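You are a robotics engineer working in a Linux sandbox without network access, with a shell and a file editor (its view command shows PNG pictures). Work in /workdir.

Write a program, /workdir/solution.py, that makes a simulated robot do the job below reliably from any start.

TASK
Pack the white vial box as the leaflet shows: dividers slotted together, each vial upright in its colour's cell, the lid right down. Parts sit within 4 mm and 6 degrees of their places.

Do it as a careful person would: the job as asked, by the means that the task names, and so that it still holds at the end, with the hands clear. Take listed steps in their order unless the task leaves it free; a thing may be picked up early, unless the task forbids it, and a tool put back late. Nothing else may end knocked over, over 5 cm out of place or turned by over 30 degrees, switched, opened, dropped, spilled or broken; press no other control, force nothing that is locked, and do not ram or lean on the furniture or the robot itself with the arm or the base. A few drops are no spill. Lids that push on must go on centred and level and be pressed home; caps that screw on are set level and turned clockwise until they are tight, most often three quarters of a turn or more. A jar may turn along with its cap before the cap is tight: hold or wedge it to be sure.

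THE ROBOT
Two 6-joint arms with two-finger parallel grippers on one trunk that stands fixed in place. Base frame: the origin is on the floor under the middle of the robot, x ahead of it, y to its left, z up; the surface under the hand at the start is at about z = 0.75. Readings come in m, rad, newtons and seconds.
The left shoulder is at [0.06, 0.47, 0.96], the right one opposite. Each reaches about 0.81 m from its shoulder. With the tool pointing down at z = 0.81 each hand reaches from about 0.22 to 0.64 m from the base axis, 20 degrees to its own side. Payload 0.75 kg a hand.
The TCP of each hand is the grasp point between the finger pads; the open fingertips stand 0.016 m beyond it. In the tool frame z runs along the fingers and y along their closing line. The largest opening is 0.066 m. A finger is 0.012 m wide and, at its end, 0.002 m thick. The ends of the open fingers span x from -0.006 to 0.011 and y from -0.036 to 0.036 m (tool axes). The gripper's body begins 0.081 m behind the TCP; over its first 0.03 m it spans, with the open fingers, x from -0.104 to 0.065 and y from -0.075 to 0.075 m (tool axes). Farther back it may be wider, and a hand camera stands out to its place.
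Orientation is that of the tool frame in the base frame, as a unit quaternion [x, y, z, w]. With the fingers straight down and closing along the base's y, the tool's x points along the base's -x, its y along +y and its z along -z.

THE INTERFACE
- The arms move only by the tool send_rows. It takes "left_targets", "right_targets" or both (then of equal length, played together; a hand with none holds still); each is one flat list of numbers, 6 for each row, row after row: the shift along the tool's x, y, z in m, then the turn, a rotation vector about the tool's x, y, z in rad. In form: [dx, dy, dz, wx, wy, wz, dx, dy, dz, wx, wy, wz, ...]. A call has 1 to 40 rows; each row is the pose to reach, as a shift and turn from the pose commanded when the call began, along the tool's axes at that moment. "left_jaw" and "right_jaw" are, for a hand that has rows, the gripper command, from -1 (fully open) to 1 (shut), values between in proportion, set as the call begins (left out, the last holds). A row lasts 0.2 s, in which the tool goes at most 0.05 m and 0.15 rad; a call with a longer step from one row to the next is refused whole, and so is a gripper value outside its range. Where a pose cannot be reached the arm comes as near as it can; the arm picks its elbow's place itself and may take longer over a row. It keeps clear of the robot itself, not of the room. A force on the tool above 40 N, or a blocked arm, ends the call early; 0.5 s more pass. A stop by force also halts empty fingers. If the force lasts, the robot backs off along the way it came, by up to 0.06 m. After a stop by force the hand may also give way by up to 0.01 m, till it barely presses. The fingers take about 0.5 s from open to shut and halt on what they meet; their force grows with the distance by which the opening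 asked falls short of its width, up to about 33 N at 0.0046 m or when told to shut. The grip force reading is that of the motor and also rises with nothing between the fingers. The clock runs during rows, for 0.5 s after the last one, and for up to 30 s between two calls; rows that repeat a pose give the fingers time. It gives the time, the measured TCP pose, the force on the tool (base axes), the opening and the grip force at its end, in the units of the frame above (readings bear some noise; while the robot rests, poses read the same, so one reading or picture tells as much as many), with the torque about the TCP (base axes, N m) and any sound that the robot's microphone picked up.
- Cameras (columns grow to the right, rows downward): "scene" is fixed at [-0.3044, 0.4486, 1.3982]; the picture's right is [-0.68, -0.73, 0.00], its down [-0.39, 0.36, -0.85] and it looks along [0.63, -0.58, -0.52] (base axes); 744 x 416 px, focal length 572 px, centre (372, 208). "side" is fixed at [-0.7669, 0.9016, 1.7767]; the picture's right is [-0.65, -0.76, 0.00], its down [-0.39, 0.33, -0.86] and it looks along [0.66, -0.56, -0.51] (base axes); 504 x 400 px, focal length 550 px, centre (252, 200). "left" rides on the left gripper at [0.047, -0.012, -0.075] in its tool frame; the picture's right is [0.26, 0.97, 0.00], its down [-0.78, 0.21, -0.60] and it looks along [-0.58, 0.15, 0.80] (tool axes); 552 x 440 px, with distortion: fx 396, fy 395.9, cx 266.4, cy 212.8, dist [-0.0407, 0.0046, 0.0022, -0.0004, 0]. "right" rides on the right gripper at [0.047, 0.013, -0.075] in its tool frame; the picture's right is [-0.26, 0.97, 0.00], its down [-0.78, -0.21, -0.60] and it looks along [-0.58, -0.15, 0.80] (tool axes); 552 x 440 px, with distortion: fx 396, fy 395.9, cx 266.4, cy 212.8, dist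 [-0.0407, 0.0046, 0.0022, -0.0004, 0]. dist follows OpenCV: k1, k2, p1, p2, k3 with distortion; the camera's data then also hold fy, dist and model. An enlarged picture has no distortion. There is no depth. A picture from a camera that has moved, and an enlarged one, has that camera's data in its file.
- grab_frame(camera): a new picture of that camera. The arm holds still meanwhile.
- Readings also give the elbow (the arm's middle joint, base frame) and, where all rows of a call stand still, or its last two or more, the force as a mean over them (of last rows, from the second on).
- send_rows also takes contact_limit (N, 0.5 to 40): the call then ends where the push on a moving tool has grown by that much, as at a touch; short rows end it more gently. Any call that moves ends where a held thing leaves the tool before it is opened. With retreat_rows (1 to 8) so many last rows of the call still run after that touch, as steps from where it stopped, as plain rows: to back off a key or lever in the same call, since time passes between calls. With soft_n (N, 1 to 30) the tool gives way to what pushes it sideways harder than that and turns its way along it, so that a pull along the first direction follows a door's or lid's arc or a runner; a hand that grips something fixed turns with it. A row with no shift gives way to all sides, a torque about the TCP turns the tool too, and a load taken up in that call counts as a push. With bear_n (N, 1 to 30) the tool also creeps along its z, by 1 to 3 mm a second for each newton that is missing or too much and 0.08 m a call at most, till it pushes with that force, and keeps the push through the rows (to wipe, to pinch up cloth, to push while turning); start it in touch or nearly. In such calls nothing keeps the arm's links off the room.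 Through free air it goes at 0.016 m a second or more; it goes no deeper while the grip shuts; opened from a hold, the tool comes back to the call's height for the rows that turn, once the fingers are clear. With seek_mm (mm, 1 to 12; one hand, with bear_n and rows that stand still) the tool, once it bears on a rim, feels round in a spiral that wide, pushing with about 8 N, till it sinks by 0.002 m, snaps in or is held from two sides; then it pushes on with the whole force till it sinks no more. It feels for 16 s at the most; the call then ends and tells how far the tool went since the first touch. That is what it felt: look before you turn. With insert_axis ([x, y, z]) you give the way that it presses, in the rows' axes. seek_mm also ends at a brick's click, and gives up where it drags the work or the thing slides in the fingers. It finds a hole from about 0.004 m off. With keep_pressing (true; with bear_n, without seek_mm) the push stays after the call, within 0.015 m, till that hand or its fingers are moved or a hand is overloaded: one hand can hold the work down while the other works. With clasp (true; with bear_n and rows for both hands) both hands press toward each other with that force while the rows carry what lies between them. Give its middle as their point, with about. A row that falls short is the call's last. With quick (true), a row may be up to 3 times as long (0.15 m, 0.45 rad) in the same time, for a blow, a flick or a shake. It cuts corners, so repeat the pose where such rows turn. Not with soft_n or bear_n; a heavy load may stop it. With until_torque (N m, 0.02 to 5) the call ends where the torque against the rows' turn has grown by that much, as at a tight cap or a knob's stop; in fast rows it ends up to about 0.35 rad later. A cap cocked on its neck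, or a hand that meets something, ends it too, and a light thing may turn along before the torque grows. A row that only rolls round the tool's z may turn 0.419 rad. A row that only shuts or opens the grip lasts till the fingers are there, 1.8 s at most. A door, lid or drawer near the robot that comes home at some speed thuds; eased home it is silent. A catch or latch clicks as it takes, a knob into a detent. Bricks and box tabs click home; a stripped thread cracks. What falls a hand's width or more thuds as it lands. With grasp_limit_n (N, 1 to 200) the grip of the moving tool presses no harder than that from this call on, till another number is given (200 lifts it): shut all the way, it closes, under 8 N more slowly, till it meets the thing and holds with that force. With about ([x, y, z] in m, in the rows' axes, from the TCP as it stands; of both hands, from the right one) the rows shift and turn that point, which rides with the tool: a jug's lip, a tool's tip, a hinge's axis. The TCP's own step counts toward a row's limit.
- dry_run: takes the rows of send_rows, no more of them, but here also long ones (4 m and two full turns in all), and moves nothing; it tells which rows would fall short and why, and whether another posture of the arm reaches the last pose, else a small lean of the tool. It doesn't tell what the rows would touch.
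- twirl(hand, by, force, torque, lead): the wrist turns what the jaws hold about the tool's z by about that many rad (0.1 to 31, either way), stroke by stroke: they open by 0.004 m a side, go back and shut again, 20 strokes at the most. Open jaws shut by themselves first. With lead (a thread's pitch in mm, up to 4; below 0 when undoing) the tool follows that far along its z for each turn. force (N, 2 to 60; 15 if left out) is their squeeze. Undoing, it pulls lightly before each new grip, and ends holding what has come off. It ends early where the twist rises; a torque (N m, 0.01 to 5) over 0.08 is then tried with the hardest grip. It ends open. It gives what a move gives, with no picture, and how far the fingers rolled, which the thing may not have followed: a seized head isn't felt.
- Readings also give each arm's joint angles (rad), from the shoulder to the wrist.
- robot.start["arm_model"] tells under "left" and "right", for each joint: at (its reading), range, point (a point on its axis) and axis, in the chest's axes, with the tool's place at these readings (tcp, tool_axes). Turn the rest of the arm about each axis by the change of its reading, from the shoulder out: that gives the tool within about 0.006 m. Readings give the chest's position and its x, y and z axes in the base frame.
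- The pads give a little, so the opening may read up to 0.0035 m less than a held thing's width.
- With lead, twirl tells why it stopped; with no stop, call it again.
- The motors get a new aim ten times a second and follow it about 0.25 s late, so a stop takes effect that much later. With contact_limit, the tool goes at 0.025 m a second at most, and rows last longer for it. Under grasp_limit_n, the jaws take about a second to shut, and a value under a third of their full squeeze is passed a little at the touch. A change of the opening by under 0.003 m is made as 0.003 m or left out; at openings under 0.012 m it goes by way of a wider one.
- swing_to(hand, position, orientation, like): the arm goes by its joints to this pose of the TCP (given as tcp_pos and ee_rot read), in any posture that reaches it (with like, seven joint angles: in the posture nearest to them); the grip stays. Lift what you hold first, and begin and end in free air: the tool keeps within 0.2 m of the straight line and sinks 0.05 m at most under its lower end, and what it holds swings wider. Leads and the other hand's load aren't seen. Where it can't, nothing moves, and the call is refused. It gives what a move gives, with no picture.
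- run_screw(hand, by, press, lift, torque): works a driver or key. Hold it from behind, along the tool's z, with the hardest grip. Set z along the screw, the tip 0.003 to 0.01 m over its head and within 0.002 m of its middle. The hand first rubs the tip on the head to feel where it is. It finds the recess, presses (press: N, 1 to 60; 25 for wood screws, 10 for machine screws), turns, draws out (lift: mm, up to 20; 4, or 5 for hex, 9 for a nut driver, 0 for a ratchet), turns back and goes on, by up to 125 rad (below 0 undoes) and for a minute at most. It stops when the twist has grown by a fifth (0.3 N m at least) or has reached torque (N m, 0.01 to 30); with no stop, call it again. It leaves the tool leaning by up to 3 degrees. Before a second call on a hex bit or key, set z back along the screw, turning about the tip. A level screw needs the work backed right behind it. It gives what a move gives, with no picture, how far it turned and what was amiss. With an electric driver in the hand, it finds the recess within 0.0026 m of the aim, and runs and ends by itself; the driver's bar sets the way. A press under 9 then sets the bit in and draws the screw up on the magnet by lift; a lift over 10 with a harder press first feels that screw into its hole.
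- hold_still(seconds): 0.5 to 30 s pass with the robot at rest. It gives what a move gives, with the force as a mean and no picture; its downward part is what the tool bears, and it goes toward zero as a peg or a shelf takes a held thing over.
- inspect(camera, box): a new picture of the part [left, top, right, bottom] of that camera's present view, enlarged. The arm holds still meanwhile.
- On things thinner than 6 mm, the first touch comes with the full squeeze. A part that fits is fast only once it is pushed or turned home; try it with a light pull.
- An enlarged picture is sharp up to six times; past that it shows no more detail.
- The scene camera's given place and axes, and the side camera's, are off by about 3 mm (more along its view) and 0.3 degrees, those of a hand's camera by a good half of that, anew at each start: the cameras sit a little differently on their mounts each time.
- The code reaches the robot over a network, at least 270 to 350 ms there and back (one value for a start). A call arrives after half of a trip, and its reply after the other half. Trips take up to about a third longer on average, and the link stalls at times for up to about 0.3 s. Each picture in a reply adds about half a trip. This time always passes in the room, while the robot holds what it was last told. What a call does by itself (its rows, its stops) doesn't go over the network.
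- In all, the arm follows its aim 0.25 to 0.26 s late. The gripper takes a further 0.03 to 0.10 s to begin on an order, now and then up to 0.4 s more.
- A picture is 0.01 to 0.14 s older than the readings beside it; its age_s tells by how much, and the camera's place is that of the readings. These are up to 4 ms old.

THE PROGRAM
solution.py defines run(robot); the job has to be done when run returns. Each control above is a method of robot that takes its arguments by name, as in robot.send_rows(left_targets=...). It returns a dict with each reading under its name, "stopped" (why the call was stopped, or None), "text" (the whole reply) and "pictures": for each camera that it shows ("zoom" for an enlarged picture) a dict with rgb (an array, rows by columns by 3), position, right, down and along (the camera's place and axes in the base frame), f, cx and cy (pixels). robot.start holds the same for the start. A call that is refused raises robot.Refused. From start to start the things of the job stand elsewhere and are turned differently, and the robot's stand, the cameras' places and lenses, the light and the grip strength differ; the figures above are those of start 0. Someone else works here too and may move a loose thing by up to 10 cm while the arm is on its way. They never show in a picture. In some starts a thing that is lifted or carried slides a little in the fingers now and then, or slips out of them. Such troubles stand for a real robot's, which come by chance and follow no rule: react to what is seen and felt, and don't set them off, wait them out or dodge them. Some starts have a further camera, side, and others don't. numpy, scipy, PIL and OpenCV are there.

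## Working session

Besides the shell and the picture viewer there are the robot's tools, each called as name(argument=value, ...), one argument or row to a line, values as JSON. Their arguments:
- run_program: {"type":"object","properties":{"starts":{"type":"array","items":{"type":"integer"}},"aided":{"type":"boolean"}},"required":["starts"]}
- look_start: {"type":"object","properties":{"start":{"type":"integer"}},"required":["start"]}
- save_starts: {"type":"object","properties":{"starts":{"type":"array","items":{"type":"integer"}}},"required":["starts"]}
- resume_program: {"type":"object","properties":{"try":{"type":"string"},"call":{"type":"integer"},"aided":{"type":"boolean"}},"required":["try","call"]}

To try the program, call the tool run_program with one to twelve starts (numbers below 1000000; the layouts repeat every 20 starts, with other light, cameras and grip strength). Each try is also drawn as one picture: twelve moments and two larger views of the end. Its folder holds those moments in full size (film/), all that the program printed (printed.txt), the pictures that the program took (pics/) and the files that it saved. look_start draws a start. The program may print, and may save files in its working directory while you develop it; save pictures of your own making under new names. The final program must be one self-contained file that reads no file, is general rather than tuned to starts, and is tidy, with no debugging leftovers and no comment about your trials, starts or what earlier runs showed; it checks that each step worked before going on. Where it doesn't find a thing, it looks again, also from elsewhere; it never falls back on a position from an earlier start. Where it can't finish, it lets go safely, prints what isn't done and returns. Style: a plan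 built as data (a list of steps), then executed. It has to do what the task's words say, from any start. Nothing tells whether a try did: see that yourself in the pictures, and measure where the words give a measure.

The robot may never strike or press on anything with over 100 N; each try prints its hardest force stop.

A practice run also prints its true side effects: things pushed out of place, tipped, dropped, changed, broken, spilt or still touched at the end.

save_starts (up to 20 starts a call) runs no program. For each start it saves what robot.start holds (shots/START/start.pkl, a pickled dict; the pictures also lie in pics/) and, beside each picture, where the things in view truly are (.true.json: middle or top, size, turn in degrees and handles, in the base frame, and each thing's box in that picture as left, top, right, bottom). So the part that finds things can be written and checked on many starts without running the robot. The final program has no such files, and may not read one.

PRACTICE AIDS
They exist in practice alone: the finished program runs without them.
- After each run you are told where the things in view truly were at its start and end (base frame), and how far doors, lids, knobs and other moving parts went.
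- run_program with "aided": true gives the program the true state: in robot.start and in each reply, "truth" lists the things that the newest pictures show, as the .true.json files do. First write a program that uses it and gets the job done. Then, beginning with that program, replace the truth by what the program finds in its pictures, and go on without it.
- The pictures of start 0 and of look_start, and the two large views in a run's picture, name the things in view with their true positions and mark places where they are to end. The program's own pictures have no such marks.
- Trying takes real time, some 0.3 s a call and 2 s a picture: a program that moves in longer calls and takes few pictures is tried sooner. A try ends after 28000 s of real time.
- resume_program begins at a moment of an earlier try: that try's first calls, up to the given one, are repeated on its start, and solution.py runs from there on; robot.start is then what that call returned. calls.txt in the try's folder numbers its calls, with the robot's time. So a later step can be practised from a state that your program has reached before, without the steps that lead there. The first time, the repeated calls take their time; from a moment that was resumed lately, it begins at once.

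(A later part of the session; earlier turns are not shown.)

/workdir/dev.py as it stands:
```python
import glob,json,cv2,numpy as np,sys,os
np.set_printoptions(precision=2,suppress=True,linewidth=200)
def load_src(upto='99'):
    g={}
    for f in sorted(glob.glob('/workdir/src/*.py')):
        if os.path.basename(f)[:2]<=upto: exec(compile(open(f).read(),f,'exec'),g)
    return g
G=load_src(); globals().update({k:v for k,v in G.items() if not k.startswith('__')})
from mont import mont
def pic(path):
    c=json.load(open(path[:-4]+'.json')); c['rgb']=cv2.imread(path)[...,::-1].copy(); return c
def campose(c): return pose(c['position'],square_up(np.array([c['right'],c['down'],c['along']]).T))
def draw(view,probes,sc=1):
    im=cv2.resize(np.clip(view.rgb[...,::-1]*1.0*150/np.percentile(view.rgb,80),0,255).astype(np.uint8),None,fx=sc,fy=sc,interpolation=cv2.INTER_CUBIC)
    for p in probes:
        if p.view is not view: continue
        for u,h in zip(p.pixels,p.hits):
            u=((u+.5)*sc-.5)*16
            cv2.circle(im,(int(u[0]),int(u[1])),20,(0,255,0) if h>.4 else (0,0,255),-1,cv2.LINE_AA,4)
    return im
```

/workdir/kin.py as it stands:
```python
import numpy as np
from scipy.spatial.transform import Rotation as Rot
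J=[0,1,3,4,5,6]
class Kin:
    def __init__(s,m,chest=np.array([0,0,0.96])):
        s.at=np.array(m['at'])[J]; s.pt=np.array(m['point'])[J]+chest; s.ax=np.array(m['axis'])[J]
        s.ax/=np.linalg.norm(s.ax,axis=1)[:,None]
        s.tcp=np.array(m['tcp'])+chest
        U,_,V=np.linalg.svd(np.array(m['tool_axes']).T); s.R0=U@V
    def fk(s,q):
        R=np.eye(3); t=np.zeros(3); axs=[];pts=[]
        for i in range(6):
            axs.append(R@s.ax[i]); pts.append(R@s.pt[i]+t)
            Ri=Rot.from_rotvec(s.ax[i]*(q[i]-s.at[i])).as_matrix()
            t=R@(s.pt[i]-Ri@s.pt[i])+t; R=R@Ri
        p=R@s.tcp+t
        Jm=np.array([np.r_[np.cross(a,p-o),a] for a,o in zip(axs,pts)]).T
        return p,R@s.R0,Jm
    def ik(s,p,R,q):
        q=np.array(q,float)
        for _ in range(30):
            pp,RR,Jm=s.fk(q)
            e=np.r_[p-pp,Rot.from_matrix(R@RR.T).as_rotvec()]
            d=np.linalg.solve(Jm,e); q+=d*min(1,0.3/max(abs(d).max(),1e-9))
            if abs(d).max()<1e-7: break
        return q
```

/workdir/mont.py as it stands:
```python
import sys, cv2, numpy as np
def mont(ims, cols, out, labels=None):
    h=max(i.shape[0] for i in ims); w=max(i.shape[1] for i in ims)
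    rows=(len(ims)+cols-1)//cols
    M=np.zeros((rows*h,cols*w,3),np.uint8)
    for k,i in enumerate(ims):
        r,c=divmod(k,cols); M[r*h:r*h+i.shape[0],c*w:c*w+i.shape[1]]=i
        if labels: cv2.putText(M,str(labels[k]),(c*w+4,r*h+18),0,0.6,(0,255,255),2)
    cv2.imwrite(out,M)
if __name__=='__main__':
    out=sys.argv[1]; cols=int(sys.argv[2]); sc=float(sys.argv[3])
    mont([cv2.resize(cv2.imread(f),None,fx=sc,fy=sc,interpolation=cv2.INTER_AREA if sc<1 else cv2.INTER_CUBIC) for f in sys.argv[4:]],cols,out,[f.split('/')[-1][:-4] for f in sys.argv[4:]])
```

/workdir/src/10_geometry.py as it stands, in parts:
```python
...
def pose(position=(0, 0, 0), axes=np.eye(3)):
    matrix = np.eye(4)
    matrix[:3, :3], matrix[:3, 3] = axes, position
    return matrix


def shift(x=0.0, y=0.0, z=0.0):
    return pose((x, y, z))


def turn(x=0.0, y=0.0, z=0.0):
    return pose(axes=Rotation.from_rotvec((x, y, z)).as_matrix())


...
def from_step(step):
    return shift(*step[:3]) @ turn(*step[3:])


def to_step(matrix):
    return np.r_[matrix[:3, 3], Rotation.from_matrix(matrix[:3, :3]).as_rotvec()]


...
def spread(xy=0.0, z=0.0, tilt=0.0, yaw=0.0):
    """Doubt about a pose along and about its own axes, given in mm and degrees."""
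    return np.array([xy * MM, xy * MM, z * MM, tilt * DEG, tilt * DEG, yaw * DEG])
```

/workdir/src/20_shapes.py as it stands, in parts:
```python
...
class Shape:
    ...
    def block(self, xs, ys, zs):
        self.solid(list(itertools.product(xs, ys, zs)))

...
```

```bash
cd /workdir; python3 - <<'E'
import pickle,numpy as np,glob
from kin import *
np.set_printoptions(precision=0,suppress=True,linewidth=200)
o,m=pickle.load(open(sorted(glob.glob('runs/*/fr.pkl'))[-1],'rb')); k=Kin(m)
q0=o[0][1];D=[];T=[]
for t,c,q,j,tm,f,tq in o:
    tau=k.fk(q)[2].T@np.r_[f,tq]; D.append((q+j)/2-c);T.append(tau)
    print(t,'q',((q+j)/2-q0)*1e3,'q-cmd',((q+j)/2-c)*1e3,'tau*100',tau*100)
D=np.array(D);T=np.array(T)
for i in range(6): print(i,np.polyfit(D[:,i],T[:,i],1).round(2).tolist(),np.corrcoef(D[:,i],T[:,i])[0,1])
E
```

```text
stair q [-2.  5.  4. -0.  1. -2.] q-cmd [-2.  5.  4. -0.  1. -2.] tau*100 [ 15. -26.   7.   1.  14.  -2.]
stair q [-2.  8.  5.  1. -0. -3.] q-cmd [-4.  6.  7. -1. -2. -5.] tau*100 [-21. -55.   2. -13.  25.  -3.]
stair q [-2. 11.  3.  1.  5. -3.] q-cmd [-6.  7.  7. -3.  1. -7.] tau*100 [ 16. -62.  38.  -2.  55.  -7.]
stair q [ 3. 11.  4.  1.  4.  1.] q-cmd [-3.  5. 10. -5. -2. -5.] tau*100 [ 15. -92.  -9.  -3.  43. -10.]
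stair q [ 6. 11.  5.  1.  4.  3.] q-cmd [-2.  3. 13. -7. -4. -5.] tau*100 [ 24. -27.  35.   6.  43.  -6.]
stair q [ 7. 21.  3.  9. 12.  8.] q-cmd [-3. 11. 13. -1.  2. -2.] tau*100 [ -7.  59. 165. -18.  91. -12.]
stair q [ 7. 21.  2.  9. 13. 11.] q-cmd [-5.  9. 14. -3.  1. -1.] tau*100 [-41.  34. 171. -27. 108.  -5.]
stair q [10. 21.  1.  9. 13. 13.] q-cmd [-4.  7. 15. -5. -1. -1.] tau*100 [ 54.  46. 152.  11.  89. -10.]
stair q [13. 22.  1. 10. 13. 16.] q-cmd [-3.  6. 17. -6. -3.  0.] tau*100 [-22.  15. 162. -15. 106.  -6.]
stair q [14. 26. -3. 11. 16. 17.] q-cmd [-4.  8. 15. -7. -2. -1.] tau*100 [ 42.  61. 228.   5. 132.  -8.]
stair q [19. 27. -4. 11. 17. 21.] q-cmd [-1.  7. 16. -9. -3.  1.] tau*100 [ -1.  30. 118. -11.  81.  -8.]
stair q [ 19.  31. -10.  21.  25.  21.] q-cmd [-3.  9. 12. -1.  3. -1.] tau*100 [-11.  71. 222. -10. 127.   3.]
stair q [ 20.  32. -12.  21.  25.  21.] q-cmd [-4.  8. 12. -3.  1. -3.] tau*100 [-26.   2. 183. -18. 131.  -3.]
stair q [ 23.  33. -12.  20.  25.  21.] q-cmd [-3.  7. 14. -6. -1. -5.] tau*100 [-41.  -5. 125. -31.  98.  -8.]
stair q [ 26.  35. -14.  20.  25.  23.] q-cmd [-2.  7. 14. -8. -3. -5.] tau*100 [ 13.  33. 174.  -2. 117.  -9.]
stair q [ 26.  38. -17.  31.  30.  27.] q-cmd [-4.  8. 13.  1. -0. -3.] tau*100 [-15.  34. 199. -21. 127. -11.]
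stair q [ 26.  40. -18.  31.  30.  30.] q-cmd [-6.  8. 14. -1. -2. -2.] tau*100 [ 26.  20. 155.  -1. 109.  -9.]
stair q [ 28.  43. -20.  33.  33.  31.] q-cmd [-6.  9. 14. -1. -1. -3.] tau*100 [ -3.  39. 189. -15. 118.  -8.]
stair q [ 31.  44. -21.  33.  33.  34.] q-cmd [-5.  8. 15. -3. -3. -2.] tau*100 [-29.  28.  71. -25.  41.  -9.]
stair q [ 33.  47. -26.  34.  40.  36.] q-cmd [-5.  9. 12. -4.  2. -2.] tau*100 [ 19.  37. 192.  -5. 120.  -6.]
stair q [ 34.  47. -26.  35.  39.  35.] q-cmd [-2. 11. 10. -1.  3. -1.] tau*100 [ 38.  38. 210.   3. 136.  -7.]
stair q [ 34.  47. -27.  35.  39.  35.] q-cmd [ 0. 13.  7.  1.  5.  1.] tau*100 [ -2.  14.  86. -10.  57.  -5.]
stair q [ 35.  47. -27.  30.  36.  36.] q-cmd [ 3. 15.  5. -2.  4.  4.] tau*100 [ 47. -17. -39.  23. -18.  -3.]
stair q [ 34.  47. -27.  30.  36.  36.] q-cmd [ 4. 17.  3.  0.  6.  6.] tau*100 [ 25. -28.  -5.  19.  12.   5.]
stair q [ 33.  47. -27.  30.  36.  36.] q-cmd [ 5. 19.  1.  2.  8.  8.] tau*100 [-33.  26.  17.  -9.   3.   5.]
stair q [ 30.  47. -27.  27.  35.  33.] q-cmd [ 4. 21. -1.  1.  9.  7.] tau*100 [ 12. -22. -14.  15.   3.  10.]
stair q [ 27.  47. -26.  27.  33.  30.] q-cmd [ 3. 23. -2.  3.  9.  6.] tau*100 [-12.  11. -50.   2. -38.   6.]
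stair q [ 26.  47. -26.  23.  30.  31.] q-cmd [ 4. 25. -4.  1.  8.  9.] tau*100 [  34.  -37. -114.   18.  -59.    1.]
stair q [ 24.  47. -19.  21.  19.  29.] q-cmd [ 4. 27.  1.  1. -1.  9.] tau*100 [  21.  -59. -220.   19. -131.   10.]
stair q [ 23.  46. -17.  21.  19.  27.] q-cmd [ 5. 28.  1.  3.  1.  9.] tau*100 [  17.  -12. -190.   20. -136.    8.]
stair q [ 20.  45. -16.  20.  19.  25.] q-cmd [ 4. 29.  0.  4.  3.  9.] tau*100 [  -1.  -26. -187.   10. -125.    9.]
stair q [ 19.  42. -12.  17.  15.  14.] q-cmd [ 5. 28.  2.  3.  1.  0.] tau*100 [   2.   -9. -198.   10. -141.    6.]
stair q [ 15.  42. -12.  17.  15.  12.] q-cmd [ 3. 30.  0.  5.  3.  0.] tau*100 [ -13.    9. -123.    5.  -97.   10.]
stair q [13. 39. -5. 15.  8. 11.] q-cmd [ 3. 29.  5.  5. -2.  1.] tau*100 [   6.  -12. -149.   15. -104.    7.]
stair q [10. 38. -4. 15.  8.  9.] q-cmd [ 2. 30.  4.  7.  0.  1.] tau*100 [   8.    9. -102.   15.  -80.    8.]
stair q [ 9. 38. -4. 13.  8.  8.] q-cmd [ 3. 32.  2.  7.  2.  2.] tau*100 [  20.   40. -145.   20. -129.    8.]
stair q [ 8. 35.  0.  3.  3.  8.] q-cmd [ 4. 31.  4. -1. -1.  4.] tau*100 [   2.    1. -147.   10. -106.    7.]
stair q [ 7. 33.  0.  3.  5.  9.] q-cmd [ 5. 31.  2.  1.  3.  7.] tau*100 [   9.    1. -126.    7. -102.    1.]
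stair q [ 3. 33.  1.  3.  4.  5.] q-cmd [ 3. 33.  1.  3.  4.  5.] tau*100 [  60.   55. -105.   30. -111.    4.]
stair q [-0. 31.  2.  3.  5.  2.] q-cmd [ 2. 33. -0.  5.  7.  4.] tau*100 [   2.   21. -132.    9. -110.    6.]
stair q [-1. 31.  2.  3.  5.  1.] q-cmd [ 3. 35. -2.  7.  9.  5.] tau*100 [  21.    5. -157.   16. -118.    8.]
stair q [-0. 21. 13. -6. -8.  2.] q-cmd [ 6. 27.  7.  0. -2.  8.] tau*100 [ -64.   -9. -192.  -20. -133.    9.]
stair q [-4. 21. 13. -6. -8.  1.] q-cmd [ 4. 29.  5.  2. -0.  9.] tau*100 [ -2.  29. -78.   9. -70.   9.]
stair q [-7. 19. 13. -6. -8. -3.] q-cmd [ 3. 29.  3.  4.  2.  7.] tau*100 [-31.  22. -90.  -5. -78.   8.]
j0 q [ -7.  19.  14.  -7. -12.  -8.] q-cmd [-0. 29.  4.  3. -2.  2.] tau*100 [  35.   12. -151.   18. -112.    4.]
j0 q [ -7.  18.  14.  -8. -11.  -9.] q-cmd [-3. 28.  4.  2. -1.  1.] tau*100 [ -22.  -27. -188.   -5. -123.    4.]
j0 q [ -7.  17.  17.  -8. -13.  -9.] q-cmd [-6. 27.  7.  2. -3.  1.] tau*100 [  42.    5. -171.   22. -128.   -1.]
j0 q [ -2.  16.  19.  -8. -16.  -8.] q-cmd [-4. 26.  9.  2. -6.  2.] tau*100 [  4.  52. -83.   5. -90.  -0.]
j0 q [  1.  16.  20. -11. -10.  -8.] q-cmd [-4. 26. 10. -1. -0.  2.] tau*100 [-19.  54. -31.  -0. -54.   2.]
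j0 q [  5.  14.  19. -12.  -9.  -8.] q-cmd [-3. 24.  9. -2.  1.  2.] tau*100 [-23.  19. -27. -10. -26.  -3.]
j0 q [  5.  14.  19.  -8. -10. -10.] q-cmd [-6. 24.  9.  2.  0.  0.] tau*100 [-24. -13. -77. -13. -46.   6.]
j0 q [  6.  14.  20.  -8. -10. -10.] q-cmd [-8. 24. 10.  2. -0.  0.] tau*100 [ 22.  72.  -3.   6. -37.   1.]
j0 q [ -7.  12.  21. -11. -11. -10.] q-cmd [ 3. 22. 11. -1. -1. -0.] tau*100 [ -9.  63. -12.  -0. -46.  -4.]
j1 q [ -7.  12.  20. -11. -12. -10.] q-cmd [ 3. 19. 10. -1. -2. -0.] tau*100 [  8. -19. -23.   8.  -1.   1.]
j1 q [ -7.  12.  20. -11. -14. -11.] q-cmd [ 3. 16. 10. -1. -4. -1.] tau*100 [ 18.  38. -42.  14. -44.  -0.]
j1 q [ -8.  12.  20.  -9. -13. -11.] q-cmd [ 2. 13. 10.  1. -3. -1.] tau*100 [ 5. 15. 20.  4.  1.  5.]
j1 q [ -8.  12.  20.  -9. -13. -11.] q-cmd [ 2. 10. 10.  1. -3. -1.] tau*100 [ 8. 12. 66.  1. 45.  5.]
j1 q [ -8.  14.  20.  -9. -17. -12.] q-cmd [ 2.  9. 10.  1. -7. -2.] tau*100 [ 33. -67. -59.  10.  -7.   1.]
j1 q [ -9.  14.  20.  -9. -14. -12.] q-cmd [ 1.  6. 10.  1. -4. -2.] tau*100 [  9. -25.  29.   8.  28.   7.]
j1 q [ -9.  16.  19.  -9. -13. -12.] q-cmd [ 1.  5.  9.  1. -3. -2.] tau*100 [ -4. -37.  34.  -0.  45.   5.]
j1 q [-10.  21.  19.  -9. -12. -12.] q-cmd [ 0.  7.  9.  1. -2. -2.] tau*100 [  4. -38.  99.   3.  85.   7.]
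j1 q [ -9.  21.  19. -10.  -5. -12.] q-cmd [ 1. 31.  9. -0.  5. -2.] tau*100 [ 35.  82.   3.  19. -46.   2.]
j2 q [ -9.  19.  20. -11.  -9. -11.] q-cmd [ 1. 29.  7. -1.  1. -1.] tau*100 [   9.   12. -141.   12. -105.    2.]
j2 q [ -9.  17.  20. -11. -12. -11.] q-cmd [ 1. 27.  4. -1. -2. -1.] tau*100 [  15.    5. -201.   14. -144.    5.]
j2 q [ -9.  16.  28. -11. -17. -11.] q-cmd [ 1. 26.  9. -1. -7. -1.] tau*100 [  -7.  -26. -209.   -2. -138.   -1.]
j2 q [ -9.  15.  28.  -8. -12. -12.] q-cmd [ 1. 25.  6.  2. -2. -2.] tau*100 [-26.  18. -48.  -7. -50.   1.]
j2 q [-10.  14.  29.  -9. -11. -12.] q-cmd [ 0. 24.  4.  1. -1. -2.] tau*100 [   7.  -13. -117.    5.  -75.   -2.]
j2 q [-10.  14.  34.  -9. -15. -12.] q-cmd [ 0. 24.  6.  1. -5. -2.] tau*100 [ -36.  -33. -178.  -10. -112.    1.]
j2 q [ -9.  12.  40. -12. -19. -11.] q-cmd [ 1. 22.  9. -2. -9. -1.] tau*100 [  -1.  -47. -232.    4. -145.    6.]
j2 q [ -9.  12.  41. -12. -11. -12.] q-cmd [ 1. 22.  7. -2. -1. -2.] tau*100 [ -7.  24.  -1.   4. -20.  -2.]
j2 q [-11.  12.  26. -11. -10. -13.] q-cmd [-1. 22. 16. -1.  0. -3.] tau*100 [  2.  71. 119.   5.  56.   5.]
j3 q [-11.  12.  26. -12. -10. -12.] q-cmd [-1. 22. 16. -5.  0. -2.] tau*100 [24. 37.  7.  9. -7.  1.]
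j3 q [-11.  12.  25.  -8. -10. -11.] q-cmd [-1. 22. 15. -4.  0. -1.] tau*100 [  6. 104. 142.  -5.  49.  -8.]
j3 q [-10.  10.  23.  -3. -10. -10.] q-cmd [-0. 20. 13. -2. -0. -0.] tau*100 [ 35.  58.  -0.  12. -26.   2.]
j3 q [-10.  11.  23.  -3.  -9. -10.] q-cmd [-0. 21. 13. -5.  1. -0.] tau*100 [-33.  74.  14. -16. -24.   1.]
j3 q [-11.  10.  23.   2. -11. -11.] q-cmd [-1. 20. 13. -3. -1. -1.] tau*100 [  1.  34. -31.  -1. -34.   1.]
j3 q [-11.  10.  23.   8. -13. -12.] q-cmd [-1. 20. 13. -0. -3. -2.] tau*100 [-15.  19. -54.  -7. -45.   1.]
j3 q [-11.   9.  22.   8. -12. -11.] q-cmd [-1. 19. 12. -3. -2. -1.] tau*100 [ 28.  58.  17.   9. -14.   0.]
j3 q [-11.  10.  20.   8. -12. -11.] q-cmd [-1. 20. 10. -6. -2. -1.] tau*100 [-1. 54. 52. -8.  9. -5.]
j3 q [-10.   9.  21. -12. -14. -11.] q-cmd [-0. 19. 11. -2. -4. -1.] tau*100 [ 26. 104. 151.  16.  62.  -7.]
j4 q [-10.   9.  21. -12. -13. -11.] q-cmd [-0. 19. 11. -2. -6. -1.] tau*100 [-32.  16. -20. -12. -18.  -3.]
j4 q [-11.   9.  20.  -9.  -2. -11.] q-cmd [-1. 19. 10.  1.  2. -1.] tau*100 [ 13.  57. 131.   2.  64.   3.]
j4 q [-11.   8.  20.  -9.  -3. -11.] q-cmd [-1. 18. 10.  1. -2. -1.] tau*100 [  4.  52. 102.  -2.  42.   3.]
j4 q [-11.   9.  19.  -9.  -2. -11.] q-cmd [-1. 19.  9.  1. -4. -1.] tau*100 [-12.  48.  25. -10.  -8.   0.]
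j4 q [-11.   9.  18.  -9.  -2. -11.] q-cmd [-1. 19.  8.  1. -7. -1.] tau*100 [-20.  53.  23.  -9. -11.   4.]
j4 q [-11.   8.  18.  -8.   7. -11.] q-cmd [-1. 18.  8.  2. -1. -1.] tau*100 [11. -9. 10. -1.  4.  2.]
j4 q [-11.   8.  19.  -8.   7. -11.] q-cmd [-1. 18.  9.  2. -4. -1.] tau*100 [ 26.   2. -91.   8. -65.   1.]
j4 q [-11.   8.  18. -11.  15. -11.] q-cmd [-1. 18.  8. -1.  1. -1.] tau*100 [  9.  63. 105.   4.  41.  -6.]
j4 q [-11.   8.  18. -13. -10. -11.] q-cmd [-1. 18.  8. -3. -0. -1.] tau*100 [11. -0. -8.  3. -2. -2.]
j5 q [-11.   7.  18. -13. -10. -11.] q-cmd [-1. 17.  8. -3. -0. -4.] tau*100 [ -9.  -6. -40.  -5. -20.  -1.]
j5 q [-11.   7.  18.  -8. -11. -11.] q-cmd [-1. 17.  8.  2. -1. -7.] tau*100 [-21.  14.   6. -11.  -1.  -4.]
j5 q [-11.   7.  19.  -8. -11. -11.] q-cmd [ -1.  17.   9.   2.  -1. -10.] tau*100 [  27.  -36. -100.    2.  -50.   -9.]
j5 q [-11.   7.  18.  -8. -11. -11.] q-cmd [ -1.  17.   8.   2.  -1. -13.] tau*100 [-16.  -4. -13. -18.  -7.  -9.]
j5 q [-11.   8.  17. -11. -11.   3.] q-cmd [-1. 18.  7. -1. -1. -2.] tau*100 [ -8. -38. -56.  -4. -17.  -5.]
j5 q [-11.   8.  17. -11. -11.   3.] q-cmd [-1. 18.  7. -1. -1. -5.] tau*100 [-17.  -6. -40.  -6. -20.  -5.]
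j5 q [-11.   7.  18. -11. -13.   3.] q-cmd [-1. 17.  8. -1. -3. -8.] tau*100 [ 83.  15. -17.  35. -14.  -5.]
j5 q [-11.   7.  18. -11. -13.   3.] q-cmd [ -1.  17.   8.  -1.  -3. -11.] tau*100 [ 12. -46. -69.   6. -22.  -3.]
j5 q [-11.   7.  18.  -9.  -8. -10.] q-cmd [-1. 17.  8.  1.  2.  0.] tau*100 [-8. 50. 92. -4. 42.  2.]
0 [2.63, 0.04] 0.03318434720327362
1 [5.66, 0.02] 0.12155603036190064
2 [174.8, -1.54] 0.6917387665446947
3 [13.85, 0.02] 0.33878342873213396
4 [1.47, -0.13] 0.006478027197631883
5 [8.48, 0.0] 0.6236594936881232
```

```bash
cd /workdir
cat > cal3.py <<'E'
from dev import *
import pickle
from kin import Kin
res=pickle.load(open('cal1.pkl','rb'))
S=spread(1,1,1,1)
def sk(v): return np.array([[0,-v[2],v[1]],[v[2],0,-v[0]],[-v[1],v[0],0]])
def solve(d,pri,use=None):
    ks={h:Kin(d['model'][h]) for h in('right','left')}; n=len(pri); x=np.zeros(3+2*n)
    P=np.r_[.0004,.0004,.005,pri,pri]
    for it in range(5):
        B=d['B']@shift(x[0],x[1])@turn(z=x[2]); H=np.diag(1/P**2); g=-x/P**2; E={'right':[],'left':[]}
        for m,l in enumerate(d['L']):
            h=l['side']; i=3+n*(h=='left'); y=x[i:i+n]; k=ks[h]
            p,R,Jm=k.fk(l['q']); gh=(Jm[:3]+np.cross(Jm[3:].T,-R[:,2]*.11-R[:,0]*.01).T)[2]
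            p,R,Jm=k.fk(l['q']+y[:6]+y[15:21]*gh)
            T=shift(*y[12:15])@pose(p,R)@from_step(y[6:12]); W=T@l['rel']; e=to_step(inv(B)@W); o=W[:3,3]
            Jq=np.r_[Jm[:3]+np.cross(Jm[3:].T,o-p).T,Jm[3:]]
            Jt=np.block([[R,-sk(o-p)@R],[np.zeros((3,3)),R]])
            A=np.zeros((6,len(x))); A[:,i:i+n]=np.kron(np.eye(2),B[:3,:3].T)@np.c_[Jq,Jt,np.eye(6)[:,:3],Jq*gh]
            A[0,0]=A[1,1]=A[5,2]=-1
            w=1/np.hypot(l['err'],spread(.15,.15,.03,.03))**2; E[h].append(e/S)
            if use is None or m in use: H+=A.T@(w[:,None]*A); g-=A.T@(w*e)
        x+=np.linalg.solve(H,g)
    return x,E
z=1e-7
modes={'off':np.r_[[.05]*6,[z]*15],'off+mountrot':np.r_[[.05]*6,[z]*3,[.004]*3,[z]*9],'off+mount':np.r_[[.05]*6,[.001]*3,[.004]*3,[z]*9],'off+base':np.r_[[.05]*6,[z]*6,[.005]*3,[z]*6],'off+sag':np.r_[[.05]*6,[z]*9,[.05]*6],'all':np.r_[[.05]*6,[.001]*3,[.004]*3,[.005]*3,[.05]*6]}
if __name__=='__main__':
 for mode,pri in modes.items():
  print(mode)
  for st,d in res.items():
    x,E=solve(d,pri)
    for i,h in enumerate(E):
        y=x[3+i*21:24+i*21]; print(st,h[0],'rms',np.sqrt(np.mean(np.square(E[h]),0)),np.round(y[:6]*1e3),np.round(y[6:12]/S,2) if pri[9]>z else '',np.round(y[12:15]*1e3,1) if pri[12]>z else '',np.round(y[16:20]*1e3) if pri[16]>z else '')
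E
time OPENBLAS_NUM_THREADS=1 python3 cal3.py
```

```text
off
1 r rms [0.98 0.52 0.62 0.17 0.26 0.06] [  8.  -2.   2. -12. -20.  14.]   
1 l rms [0.5  0.23 0.52 0.18 0.12 0.06] [-22.  -5.   8.  49. -10.  26.]   
4 r rms [0.42 0.29 0.4  0.1  0.15 0.07] [  7.   9.  -9. -19.  25.  42.]   
4 l rms [0.63 0.5  0.55 0.23 0.42 0.08] [ 26.   9.  -2. -81.  11.   9.]   
10 r rms [0.53 0.48 0.57 0.21 0.15 0.07] [ 3. -5.  0. -8. 21. 40.]   
10 l rms [0.48 0.39 0.35 0.08 0.14 0.06] [ 0. -2.  3. -2. 18. 13.]   
13 r rms [0.9  0.35 0.36 0.24 0.25 0.1 ] [  6.   6.  -5. -29.  -8.  28.]   
13 l rms [0.6  0.37 0.57 0.1  0.18 0.1 ] [ 15.   2.  -0. -36. -25. -26.]   
off+mountrot
1 r rms [0.36 0.37 0.63 0.09 0.12 0.05] [  8.   0.  -3. -13. -18.  16.] [ 0.    0.   -0.   -0.15  0.27  0.01]  
1 l rms [0.49 0.23 0.51 0.14 0.15 0.06] [-23.  -6.  10.  50. -10.  23.] [ 0.   -0.    0.   -0.13 -0.02 -0.01]  
4 r rms [0.41 0.32 0.41 0.1  0.2  0.07] [  7.   9.  -9. -19.  25.  45.] [ 0.    0.   -0.   -0.05 -0.06  0.02]  
4 l rms [0.5  0.48 0.56 0.16 0.33 0.07] [ 26.  11.  -4. -80.  12.   3.] [-0.   -0.    0.   -0.21 -0.06 -0.  ]  
10 r rms [0.47 0.43 0.58 0.2  0.14 0.07] [ 3. -5.  1. -9. 20. 39.] [-0.    0.   -0.    0.01  0.12  0.02]  
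10 l rms [0.44 0.4  0.35 0.09 0.12 0.05] [-1. -1.  1. -2. 19. 11.] [ 0.    0.   -0.   -0.09 -0.   -0.  ]  
13 r rms [0.39 0.33 0.38 0.12 0.24 0.07] [  8.   5.  -1. -29.  -7.  36.] [ 0.    0.    0.   -0.22 -0.33  0.02]  
13 l rms [0.53 0.33 0.57 0.09 0.13 0.07] [ 17.  -0.   3. -37. -27. -28.] [ 0.   -0.   -0.    0.04  0.07  0.01]  
off+mount
1 r rms [0.31 0.39 0.61 0.08 0.15 0.04] [  8.   3.  -4. -12. -18.  18.] [ 0.47  0.19 -0.55 -0.16  0.18  0.01]  
1 l rms [0.47 0.23 0.53 0.12 0.14 0.07] [-23.  -7.  10.  50.  -9.  22.] [ 0.56 -0.05  0.33 -0.15 -0.14 -0.01]  
4 r rms [0.38 0.31 0.41 0.1  0.14 0.06] [  5.  10.  -9. -18.  25.  46.] [ 0.3   0.74 -0.54  0.07 -0.11  0.02]  
4 l rms [0.44 0.46 0.55 0.17 0.32 0.06] [ 26.   8.  -2. -80.  11.   2.] [-0.45 -0.15  0.76 -0.27  0.02 -0.  ]  
10 r rms [0.48 0.38 0.57 0.18 0.16 0.07] [  3.  -5.   1. -10.  20.  40.] [-0.78  0.06 -0.13  0.02  0.27  0.01]  
10 l rms [0.44 0.4  0.35 0.08 0.12 0.05] [-1. -1.  1. -2. 19. 11.] [ 0.16  0.22 -0.14 -0.05 -0.03 -0.  ]  
13 r rms [0.36 0.33 0.37 0.15 0.22 0.07] [  9.   5.  -1. -28.  -7.  37.] [ 0.46  0.55 -0.21 -0.14 -0.42  0.01]  
13 l rms [0.51 0.32 0.56 0.08 0.09 0.06] [ 17.   2.   1. -37. -25. -27.] [ 0.42 -0.47 -1.13 -0.05 -0.    0.01]  
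off+base
1 r rms [0.92 0.58 0.57 0.16 0.28 0.06] [  3.   2.   0. -12. -22.  14.]  [-6.4  1.4  1.4] 
1 l rms [0.52 0.23 0.53 0.16 0.09 0.06] [-17.  -7.   6.  49.  -9.  26.]  [-1.6  2.1 -1.6] 
4 r rms [0.36 0.3  0.31 0.1  0.13 0.06] [  8.   5.  -6. -19.  26.  41.]  [ 4.4  0.  -0.9] 
4 l rms [0.55 0.47 0.6  0.21 0.42 0.08] [ 22.   1.   7. -81.  10.   7.]  [ 2.2 -3.2 -1.7] 
10 r rms [0.56 0.46 0.57 0.17 0.14 0.08] [ 1. -2.  1. -8. 19. 42.]  [2.8 1.  1.9] 
10 l rms [0.47 0.4  0.34 0.07 0.14 0.05] [ 7. -2.  3. -2. 19. 15.]  [ 6.7  2.2 -0. ] 
13 r rms [0.78 0.39 0.46 0.16 0.25 0.08] [ -0.   0.  -5. -30.  -3.  24.]  [-5.3  3.2 -3.2] 
13 l rms [0.55 0.36 0.57 0.08 0.11 0.06] [  9.   2.   1. -36. -26. -31.]  [-5.9 -1.6  0.8] 
off+sag
1 r rms [0.82 0.62 0.67 0.14 0.24 0.05] [  9.   2.  27. -11. -19.  16.]   [ 11.  78. -34.   1.]
1 l rms [0.45 0.23 0.51 0.16 0.1  0.07] [-21. -12.  -1.  49. -10.  26.]   [ -9. -40.  28.  85.]
4 r rms [0.38 0.25 0.29 0.08 0.17 0.07] [  6.  19. -28. -20.  26.  40.]   [ 14. -45.  13. -19.]
4 l rms [0.58 0.52 0.59 0.2  0.42 0.08] [ 24.  17.  10. -81.  10.   7.]   [ 13.  40.  38. -38.]
10 r rms [0.52 0.47 0.58 0.2  0.15 0.07] [ 3. -4. -5. -8. 22. 40.]   [  1. -17. -17.  22.]
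10 l rms [0.46 0.37 0.38 0.08 0.13 0.05] [  0.  -4. -17.  -3.  19.  12.]   [ -5. -64. -12.  21.]
13 r rms [0.7  0.45 0.36 0.2  0.22 0.09] [  5.   7. -31. -29.  -8.  26.]   [ -6. -72.  68. -23.]
13 l rms [0.6  0.36 0.58 0.09 0.14 0.08] [ 13.   6.  -1. -36. -24. -26.]   [  6.   2. -29.  12.]
all
1 r rms [0.28 0.36 0.58 0.1  0.1  0.06] [  4.   6.  -7. -12. -14.  17.] [ 0.28  0.31 -0.41 -0.17  0.22  0.01] [-6.3 -0.4 -1.3] [  4.  13. -18. -40.]
1 l rms [0.46 0.2  0.5  0.1  0.1  0.06] [-18. -14.  -1.  50.  -8.  23.] [ 0.31 -0.05 -0.66 -0.1  -0.04 -0.01] [-1.1  1.2 -2.2] [ -8. -36.  33.  80.]
4 r rms [0.33 0.26 0.27 0.08 0.11 0.06] [  4.  13. -18. -18.  25.  38.] [ 0.49  0.19 -0.89  0.11 -0.09  0.01] [ 2.7  0.5 -0.6] [  7. -29.  29.  18.]
4 l rms [0.32 0.44 0.55 0.14 0.2  0.06] [ 16.  -9.  23. -81.  13.  -1.] [ 0.51 -0.14 -2.21 -0.33 -0.09  0.  ] [-0.2 -6.7 -4.5] [-13.  41.  32.  71.]
10 r rms [0.47 0.38 0.57 0.15 0.16 0.07] [  1.  -6.  -1. -10.  20.  42.] [-0.5   0.09 -0.69 -0.01  0.21  0.02] [2.3 1.5 0.1] [ -2. -16.   1.  51.]
10 l rms [0.43 0.37 0.36 0.07 0.12 0.05] [  4.  -6. -12.  -2.  20.  12.] [ 0.22  0.03 -0.08 -0.05 -0.06 -0.  ] [ 5.9  0.9 -0.2] [ -7. -50. -19.  26.]
13 r rms [0.41 0.28 0.35 0.11 0.19 0.06] [  7.   5. -17. -28.  -8.  33.] [ 0.51  0.35 -1.22 -0.1  -0.35  0.01] [-2.3  0.6 -0.9] [ -4. -47.  56.  30.]
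13 l rms [0.51 0.3  0.55 0.07 0.09 0.05] [ 11.  -4. -12. -37. -23. -30.] [ 0.4  -0.28 -0.6  -0.04 -0.01  0.01] [-4.3 -2.1 -0.6] [ -6. -46. -31.  65.]
real	0m6.100s
user	0m5.835s
sys	0m0.096s
```

```bash
cd /workdir
cat > lay.py <<'E'
import json,glob,numpy as np
def layout(i):
    seen=[]
    for f in glob.glob(f'/workdir/shots/{i}/pics/*.true.json'):
        for t in json.load(open(f))['things']:
            if not any(t['name']==s['name'] and t['centre']==s['centre'] for s in seen): seen.append(t)
    return seen
E
cat > t.py <<'E'
from lay import *
import cv2
S={'L':np.array([.06,.47,.96]),'R':np.array([.06,-.47,.96])}
def need(p,side,axis=None,reach=.592):
    d=p[:2]-S[side][:2]; d/=np.linalg.norm(d)
    a=d if axis is None else axis*np.sign(axis@d)
    for t in range(0,60):
        w=p-.2*np.r_[a*np.sin(np.radians(t)),-np.cos(np.radians(t))]
        if np.linalg.norm(w-S[side])<reach: return t
    return 99
im=np.full((4*420,5*400,3),255,np.uint8)
for i in range(20):
    T=layout(i); g=lambda n:[t for t in T if n in t['name']]
    b=g('white vial box')[0]; y=np.radians(b['yaw']); ex=np.array([np.cos(y),np.sin(y)]); ey=np.array([-ex[1],ex[0]]); c=np.array(b['centre'][:2])
    P=lambda u,v,z:np.r_[c+ex*u+ey*v,z]
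    lid=g('box lid'); lf=g('leaflet')
    print(i,'long',need(P(0.0135,0,.87),'R',ex),'short',[need(P(u,-.0135,.87),'R',ey) for u in(-.027,0,.027)],'lid',need(P(0,0,.88),'R',ex),'cellsR',[need(P(u,.0135,.895),'R') for u in(-.0405,.0405)],'cellsL',[need(P(u,.0135,.895),'L') for u in(-.0405,-.0135,.0135,.0405)],'vialsR',sorted(need(np.r_[t['centre'][:2],.88],'R') for t in g('sealed')),'L',max(need(np.r_[t['centre'][:2],.88],'L') for t in g('sealed')),lf and (lf[0]['centre'][:2],lf[0]['size']))
    o=np.array([(i%5)*400+190,(i//5)*420+400])
    for t in T:
        y=np.radians(t.get('yaw',0)); R=np.array([[np.cos(y),-np.sin(y)],[np.sin(y),np.cos(y)]])
        pts=np.array([[1,1],[1,-1],[-1,-1],[-1,1]])*np.array(t['size'][:2])/2@R.T+t['centre'][:2]
        col={'red':(0,0,255),'yel':(0,200,220),'gre':(0,160,0),'blu':(255,0,0)}.get(t['name'][:3],(60,60,60))
        cv2.polylines(im,[(o+np.c_[-pts[:,1],-pts[:,0]]*380).astype(np.int32)],True,col,1)
    for s in S.values(): cv2.circle(im,tuple((o+np.array([-s[1],-s[0]])*380).astype(int)),int(.575*380),(200,200,200),1) if 0 else None
    cv2.putText(im,str(i),tuple(o+[-150,-320]),0,.7,(0,0,0))
cv2.imwrite('v/a.png',im)
E
python3 t.py
```

```text
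0 long 0 short [0, 0, 0] lid 0 cellsR [0, 0] cellsL [10, 18, 25, 33] vialsR [0, 12, 16, 24, 30, 38, 45, 55] L 11 []
1 long 0 short [0, 0, 0] lid 0 cellsR [0, 0] cellsL [25, 33, 41, 50] vialsR [0, 19, 22, 32, 36, 46, 52, 99] L 20 []
2 long 0 short [0, 0, 0] lid 0 cellsR [0, 0] cellsL [28, 36, 45, 55] vialsR [0, 0, 3, 12, 16, 24, 30, 38] L 0 []
3 long 0 short [0, 0, 0] lid 0 cellsR [0, 0] cellsL [0, 5, 11, 17] vialsR [0, 0, 30, 38, 45, 55, 99, 99] L 0 ([0.58, 0.23], [0.42, 0.193, 0.265])
4 long 0 short [0, 0, 0] lid 0 cellsR [0, 0] cellsL [6, 11, 16, 21] vialsR [0, 16, 30, 38, 45, 55, 99, 99] L 0 ([0.589, 0.204], [0.42, 0.193, 0.265])
5 long 0 short [0, 0, 0] lid 0 cellsR [0, 0] cellsL [47, 56, 99, 99] vialsR [0, 0, 0, 8, 10, 19, 22, 32] L 21 []
6 long 0 short [0, 0, 0] lid 0 cellsR [0, 0] cellsL [22, 29, 37, 46] vialsR [0, 19, 22, 32, 36, 36, 46, 52] L 3 []
7 long 0 short [0, 0, 0] lid 0 cellsR [0, 0] cellsL [2, 9, 16, 24] vialsR [0, 24, 30, 38, 45, 55, 99, 99] L 0 []
8 long 0 short [0, 0, 0] lid 0 cellsR [0, 0] cellsL [51, 99, 99, 99] vialsR [0, 0, 0, 8, 10, 19, 22, 32] L 26 []
9 long 0 short [0, 0, 0] lid 0 cellsR [0, 0] cellsL [13, 17, 22, 27] vialsR [0, 24, 30, 38, 45, 55, 99, 99] L 0 ([0.608, 0.221], [0.42, 0.193, 0.265])
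10 long 0 short [4, 0, 0] lid 0 cellsR [8, 0] cellsL [0, 0, 2, 7] vialsR [12, 38, 45, 55, 99, 99, 99, 99] L 0 []
11 long 9 short [28, 14, 3] lid 13 cellsR [23, 5] cellsL [12, 17, 22, 27] vialsR [36, 56, 99, 99, 99, 99, 99, 99] L 0 []
12 long 0 short [0, 0, 0] lid 0 cellsR [3, 0] cellsL [13, 19, 25, 31] vialsR [0, 16, 36, 46, 52, 99, 99, 99] L 0 []
13 long 0 short [0, 0, 0] lid 0 cellsR [0, 0] cellsL [17, 24, 31, 39] vialsR [0, 19, 22, 32, 36, 46, 52, 99] L 11 ([0.613, 0.178], [0.42, 0.193, 0.265])
14 long 0 short [0, 0, 0] lid 0 cellsR [0, 0] cellsL [13, 19, 26, 33] vialsR [0, 12, 16, 24, 30, 38, 45, 99] L 12 ([0.606, 0.147], [0.42, 0.193, 0.265])
15 long 0 short [0, 0, 0] lid 0 cellsR [0, 0] cellsL [28, 36, 45, 56] vialsR [0, 0, 3, 12, 16, 24, 30, 38] L 0 []
16 long 0 short [0, 0, 0] lid 0 cellsR [1, 0] cellsL [0, 0, 7, 15] vialsR [0, 38, 45, 55, 99, 99, 99, 99] L 0 ([0.573, 0.285], [0.42, 0.193, 0.265])
17 long 0 short [0, 0, 0] lid 0 cellsR [5, 0] cellsL [8, 14, 21, 28] vialsR [7, 32, 36, 46, 52, 99, 99, 99] L 0 ([0.64, 0.208], [0.42, 0.193, 0.265])
18 long 0 short [0, 0, 0] lid 0 cellsR [0, 0] cellsL [24, 31, 39, 47] vialsR [0, 0, 1, 9, 15, 22, 28, 59] L 0 []
19 long 0 short [0, 0, 0] lid 0 cellsR [0, 0] cellsL [11, 19, 26, 33] vialsR [0, 12, 16, 24, 30, 38, 45, 99] L 10 []
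```

View /workdir/v/a.png

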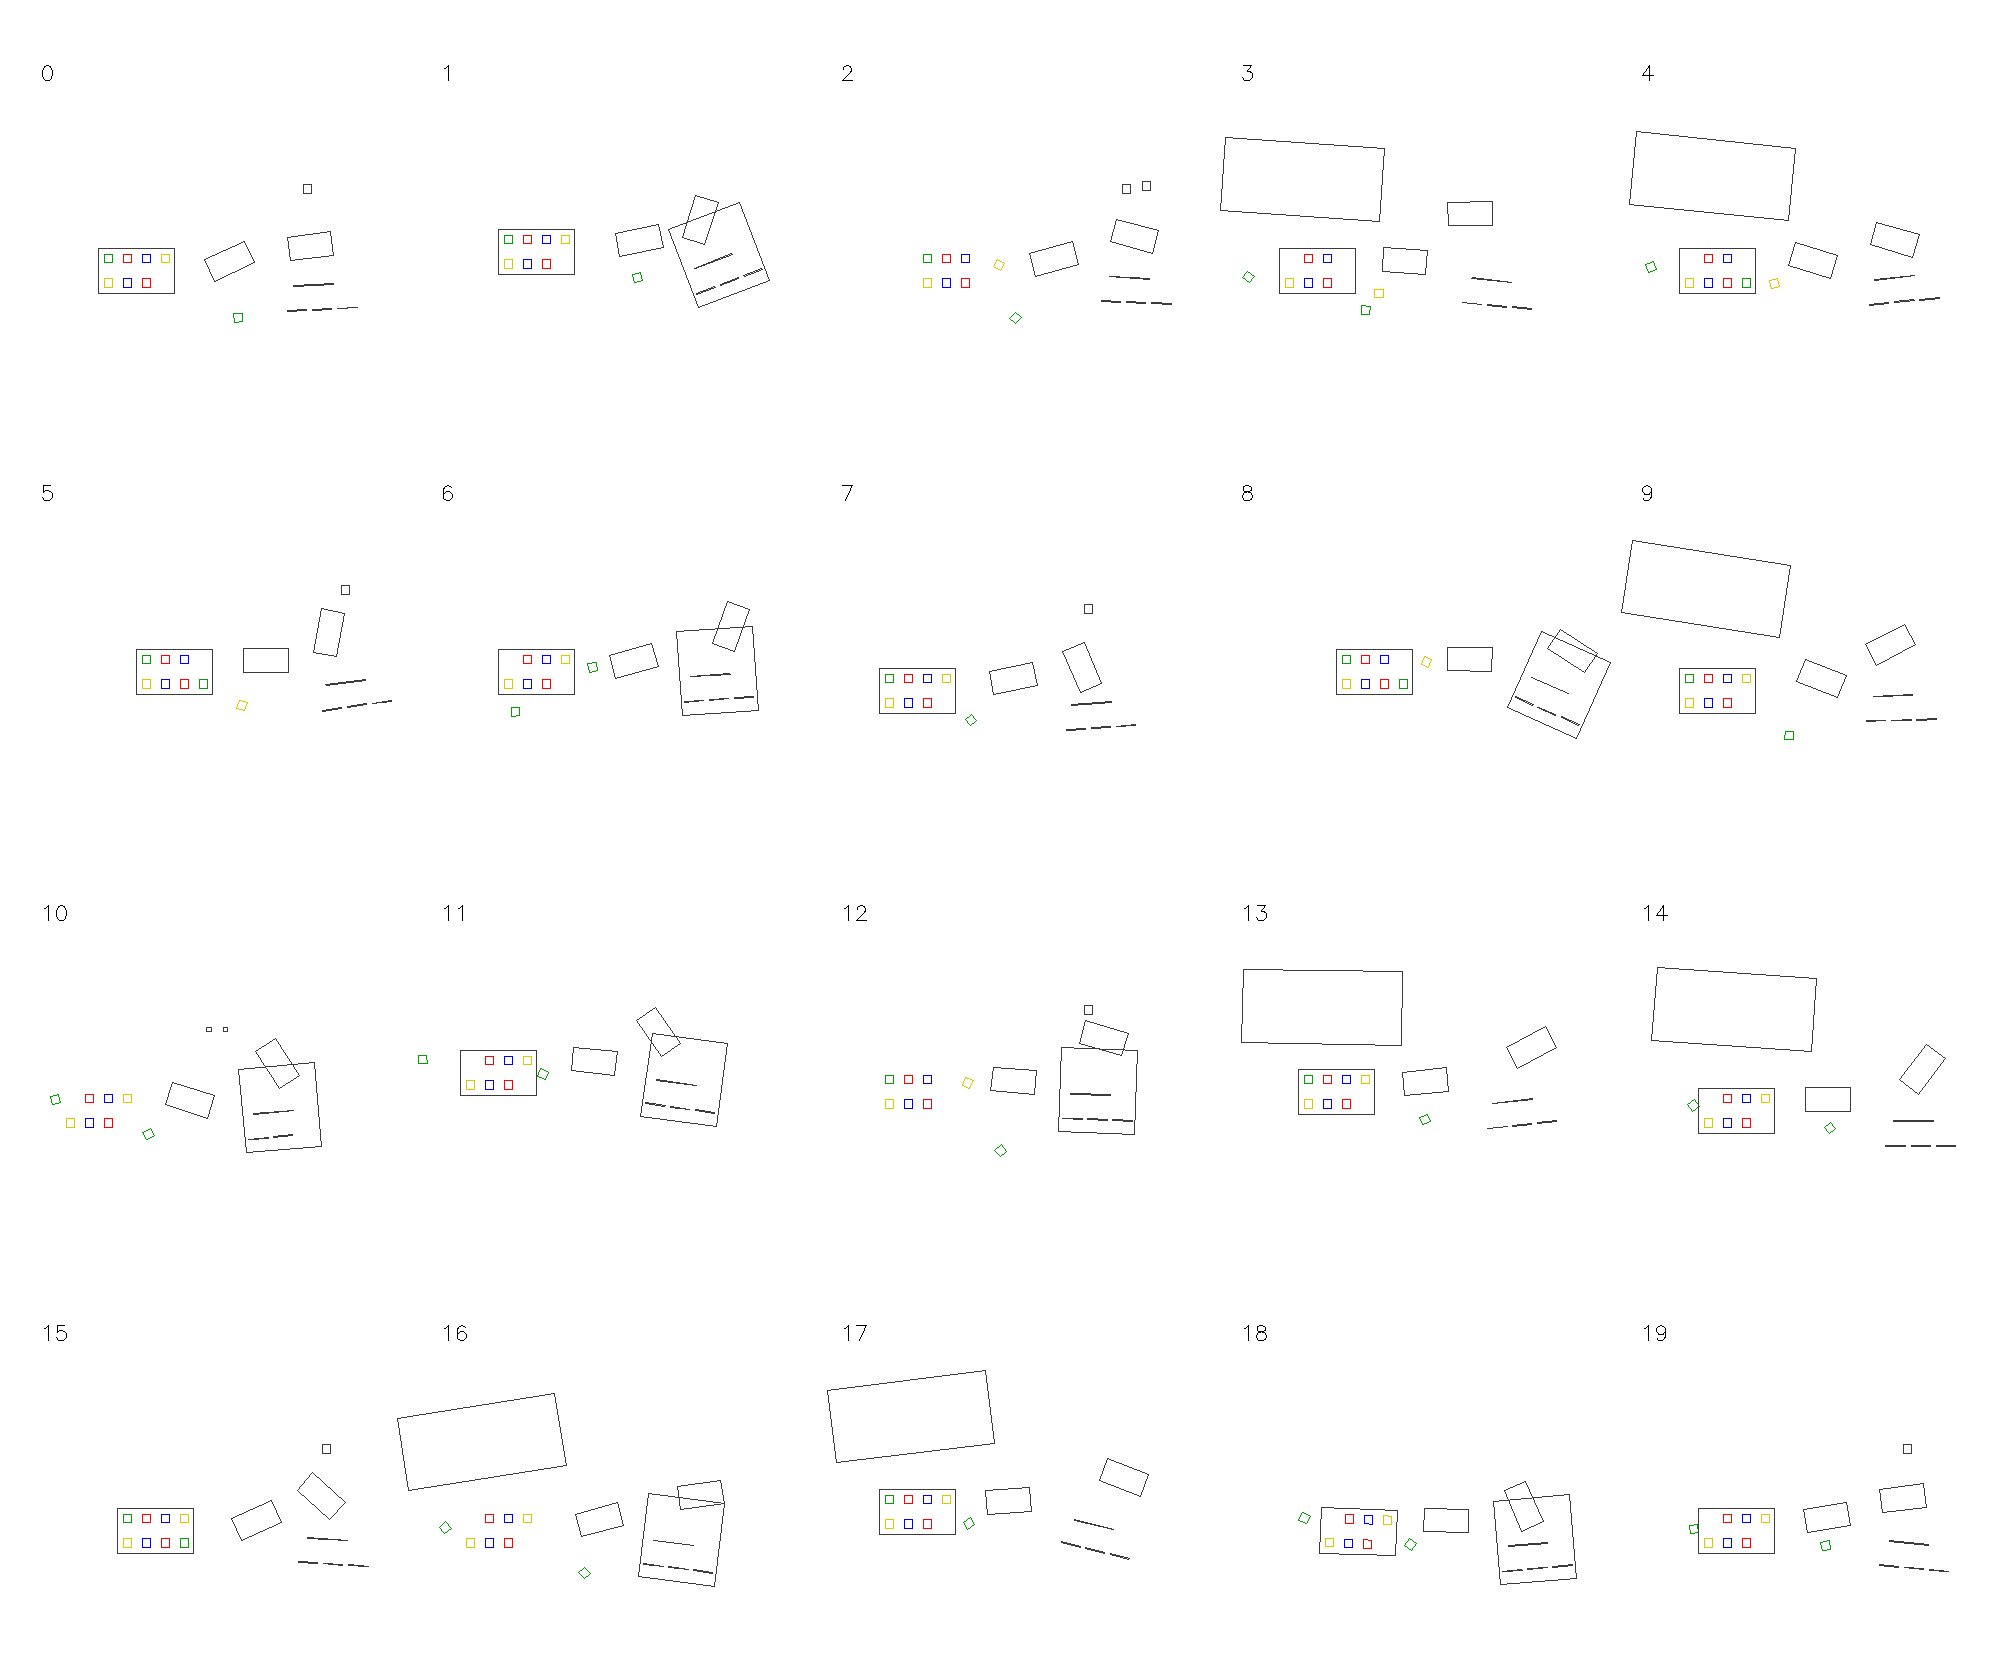

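```bash
cd /workdir && python3 mont.py v/a.png 3 1 shots/11/pics/000_left.png shots/11/pics/000_right.png shots/5/pics/000_right.png runs/003_start19/pics/00[4-6]_*.png; ls runs/003_start19/pics | head -30; cat runs/008_start1/pics/008_zoom.json
```

```text
000_left.json
000_left.png
000_right.json
000_right.png
000_scene.json
000_scene.png
000_side.json
000_side.png[ WARN:0@0.050] global loadsave.cpp:275 findDecoder imread_('runs/003_start19/pics/00[4-6]_*.png'): can't open/read file: check file path/integrity
Traceback (most recent call last):
  File "/workdir/mont.py", line 12, in <module>
    mont([cv2.resize(cv2.imread(f),None,fx=sc,fy=sc,interpolation=cv2.INTER_AREA if sc<1 else cv2.INTER_CUBIC) for f in sys.argv[4:]],cols,out,[f.split('/')[-1][:-4] for f in sys.argv[4:]])
          ~~~~~~~~~~^^^^^^^^^^^^^^^^^^^^^^^^^^^^^^^^^^^^^^^^^^^^^^^^^^^^^^^^^^^^^^^^^^^^^^^^^^^^^^^^^^^^^^^^^^
cv2.error: OpenCV(4.12.0) /io/opencv/modules/imgproc/src/resize.cpp:4208: error: (-215:Assertion failed) !ssize.empty() in function 'resize'

cat: runs/008_start1/pics/008_zoom.json: No such file or directory
```

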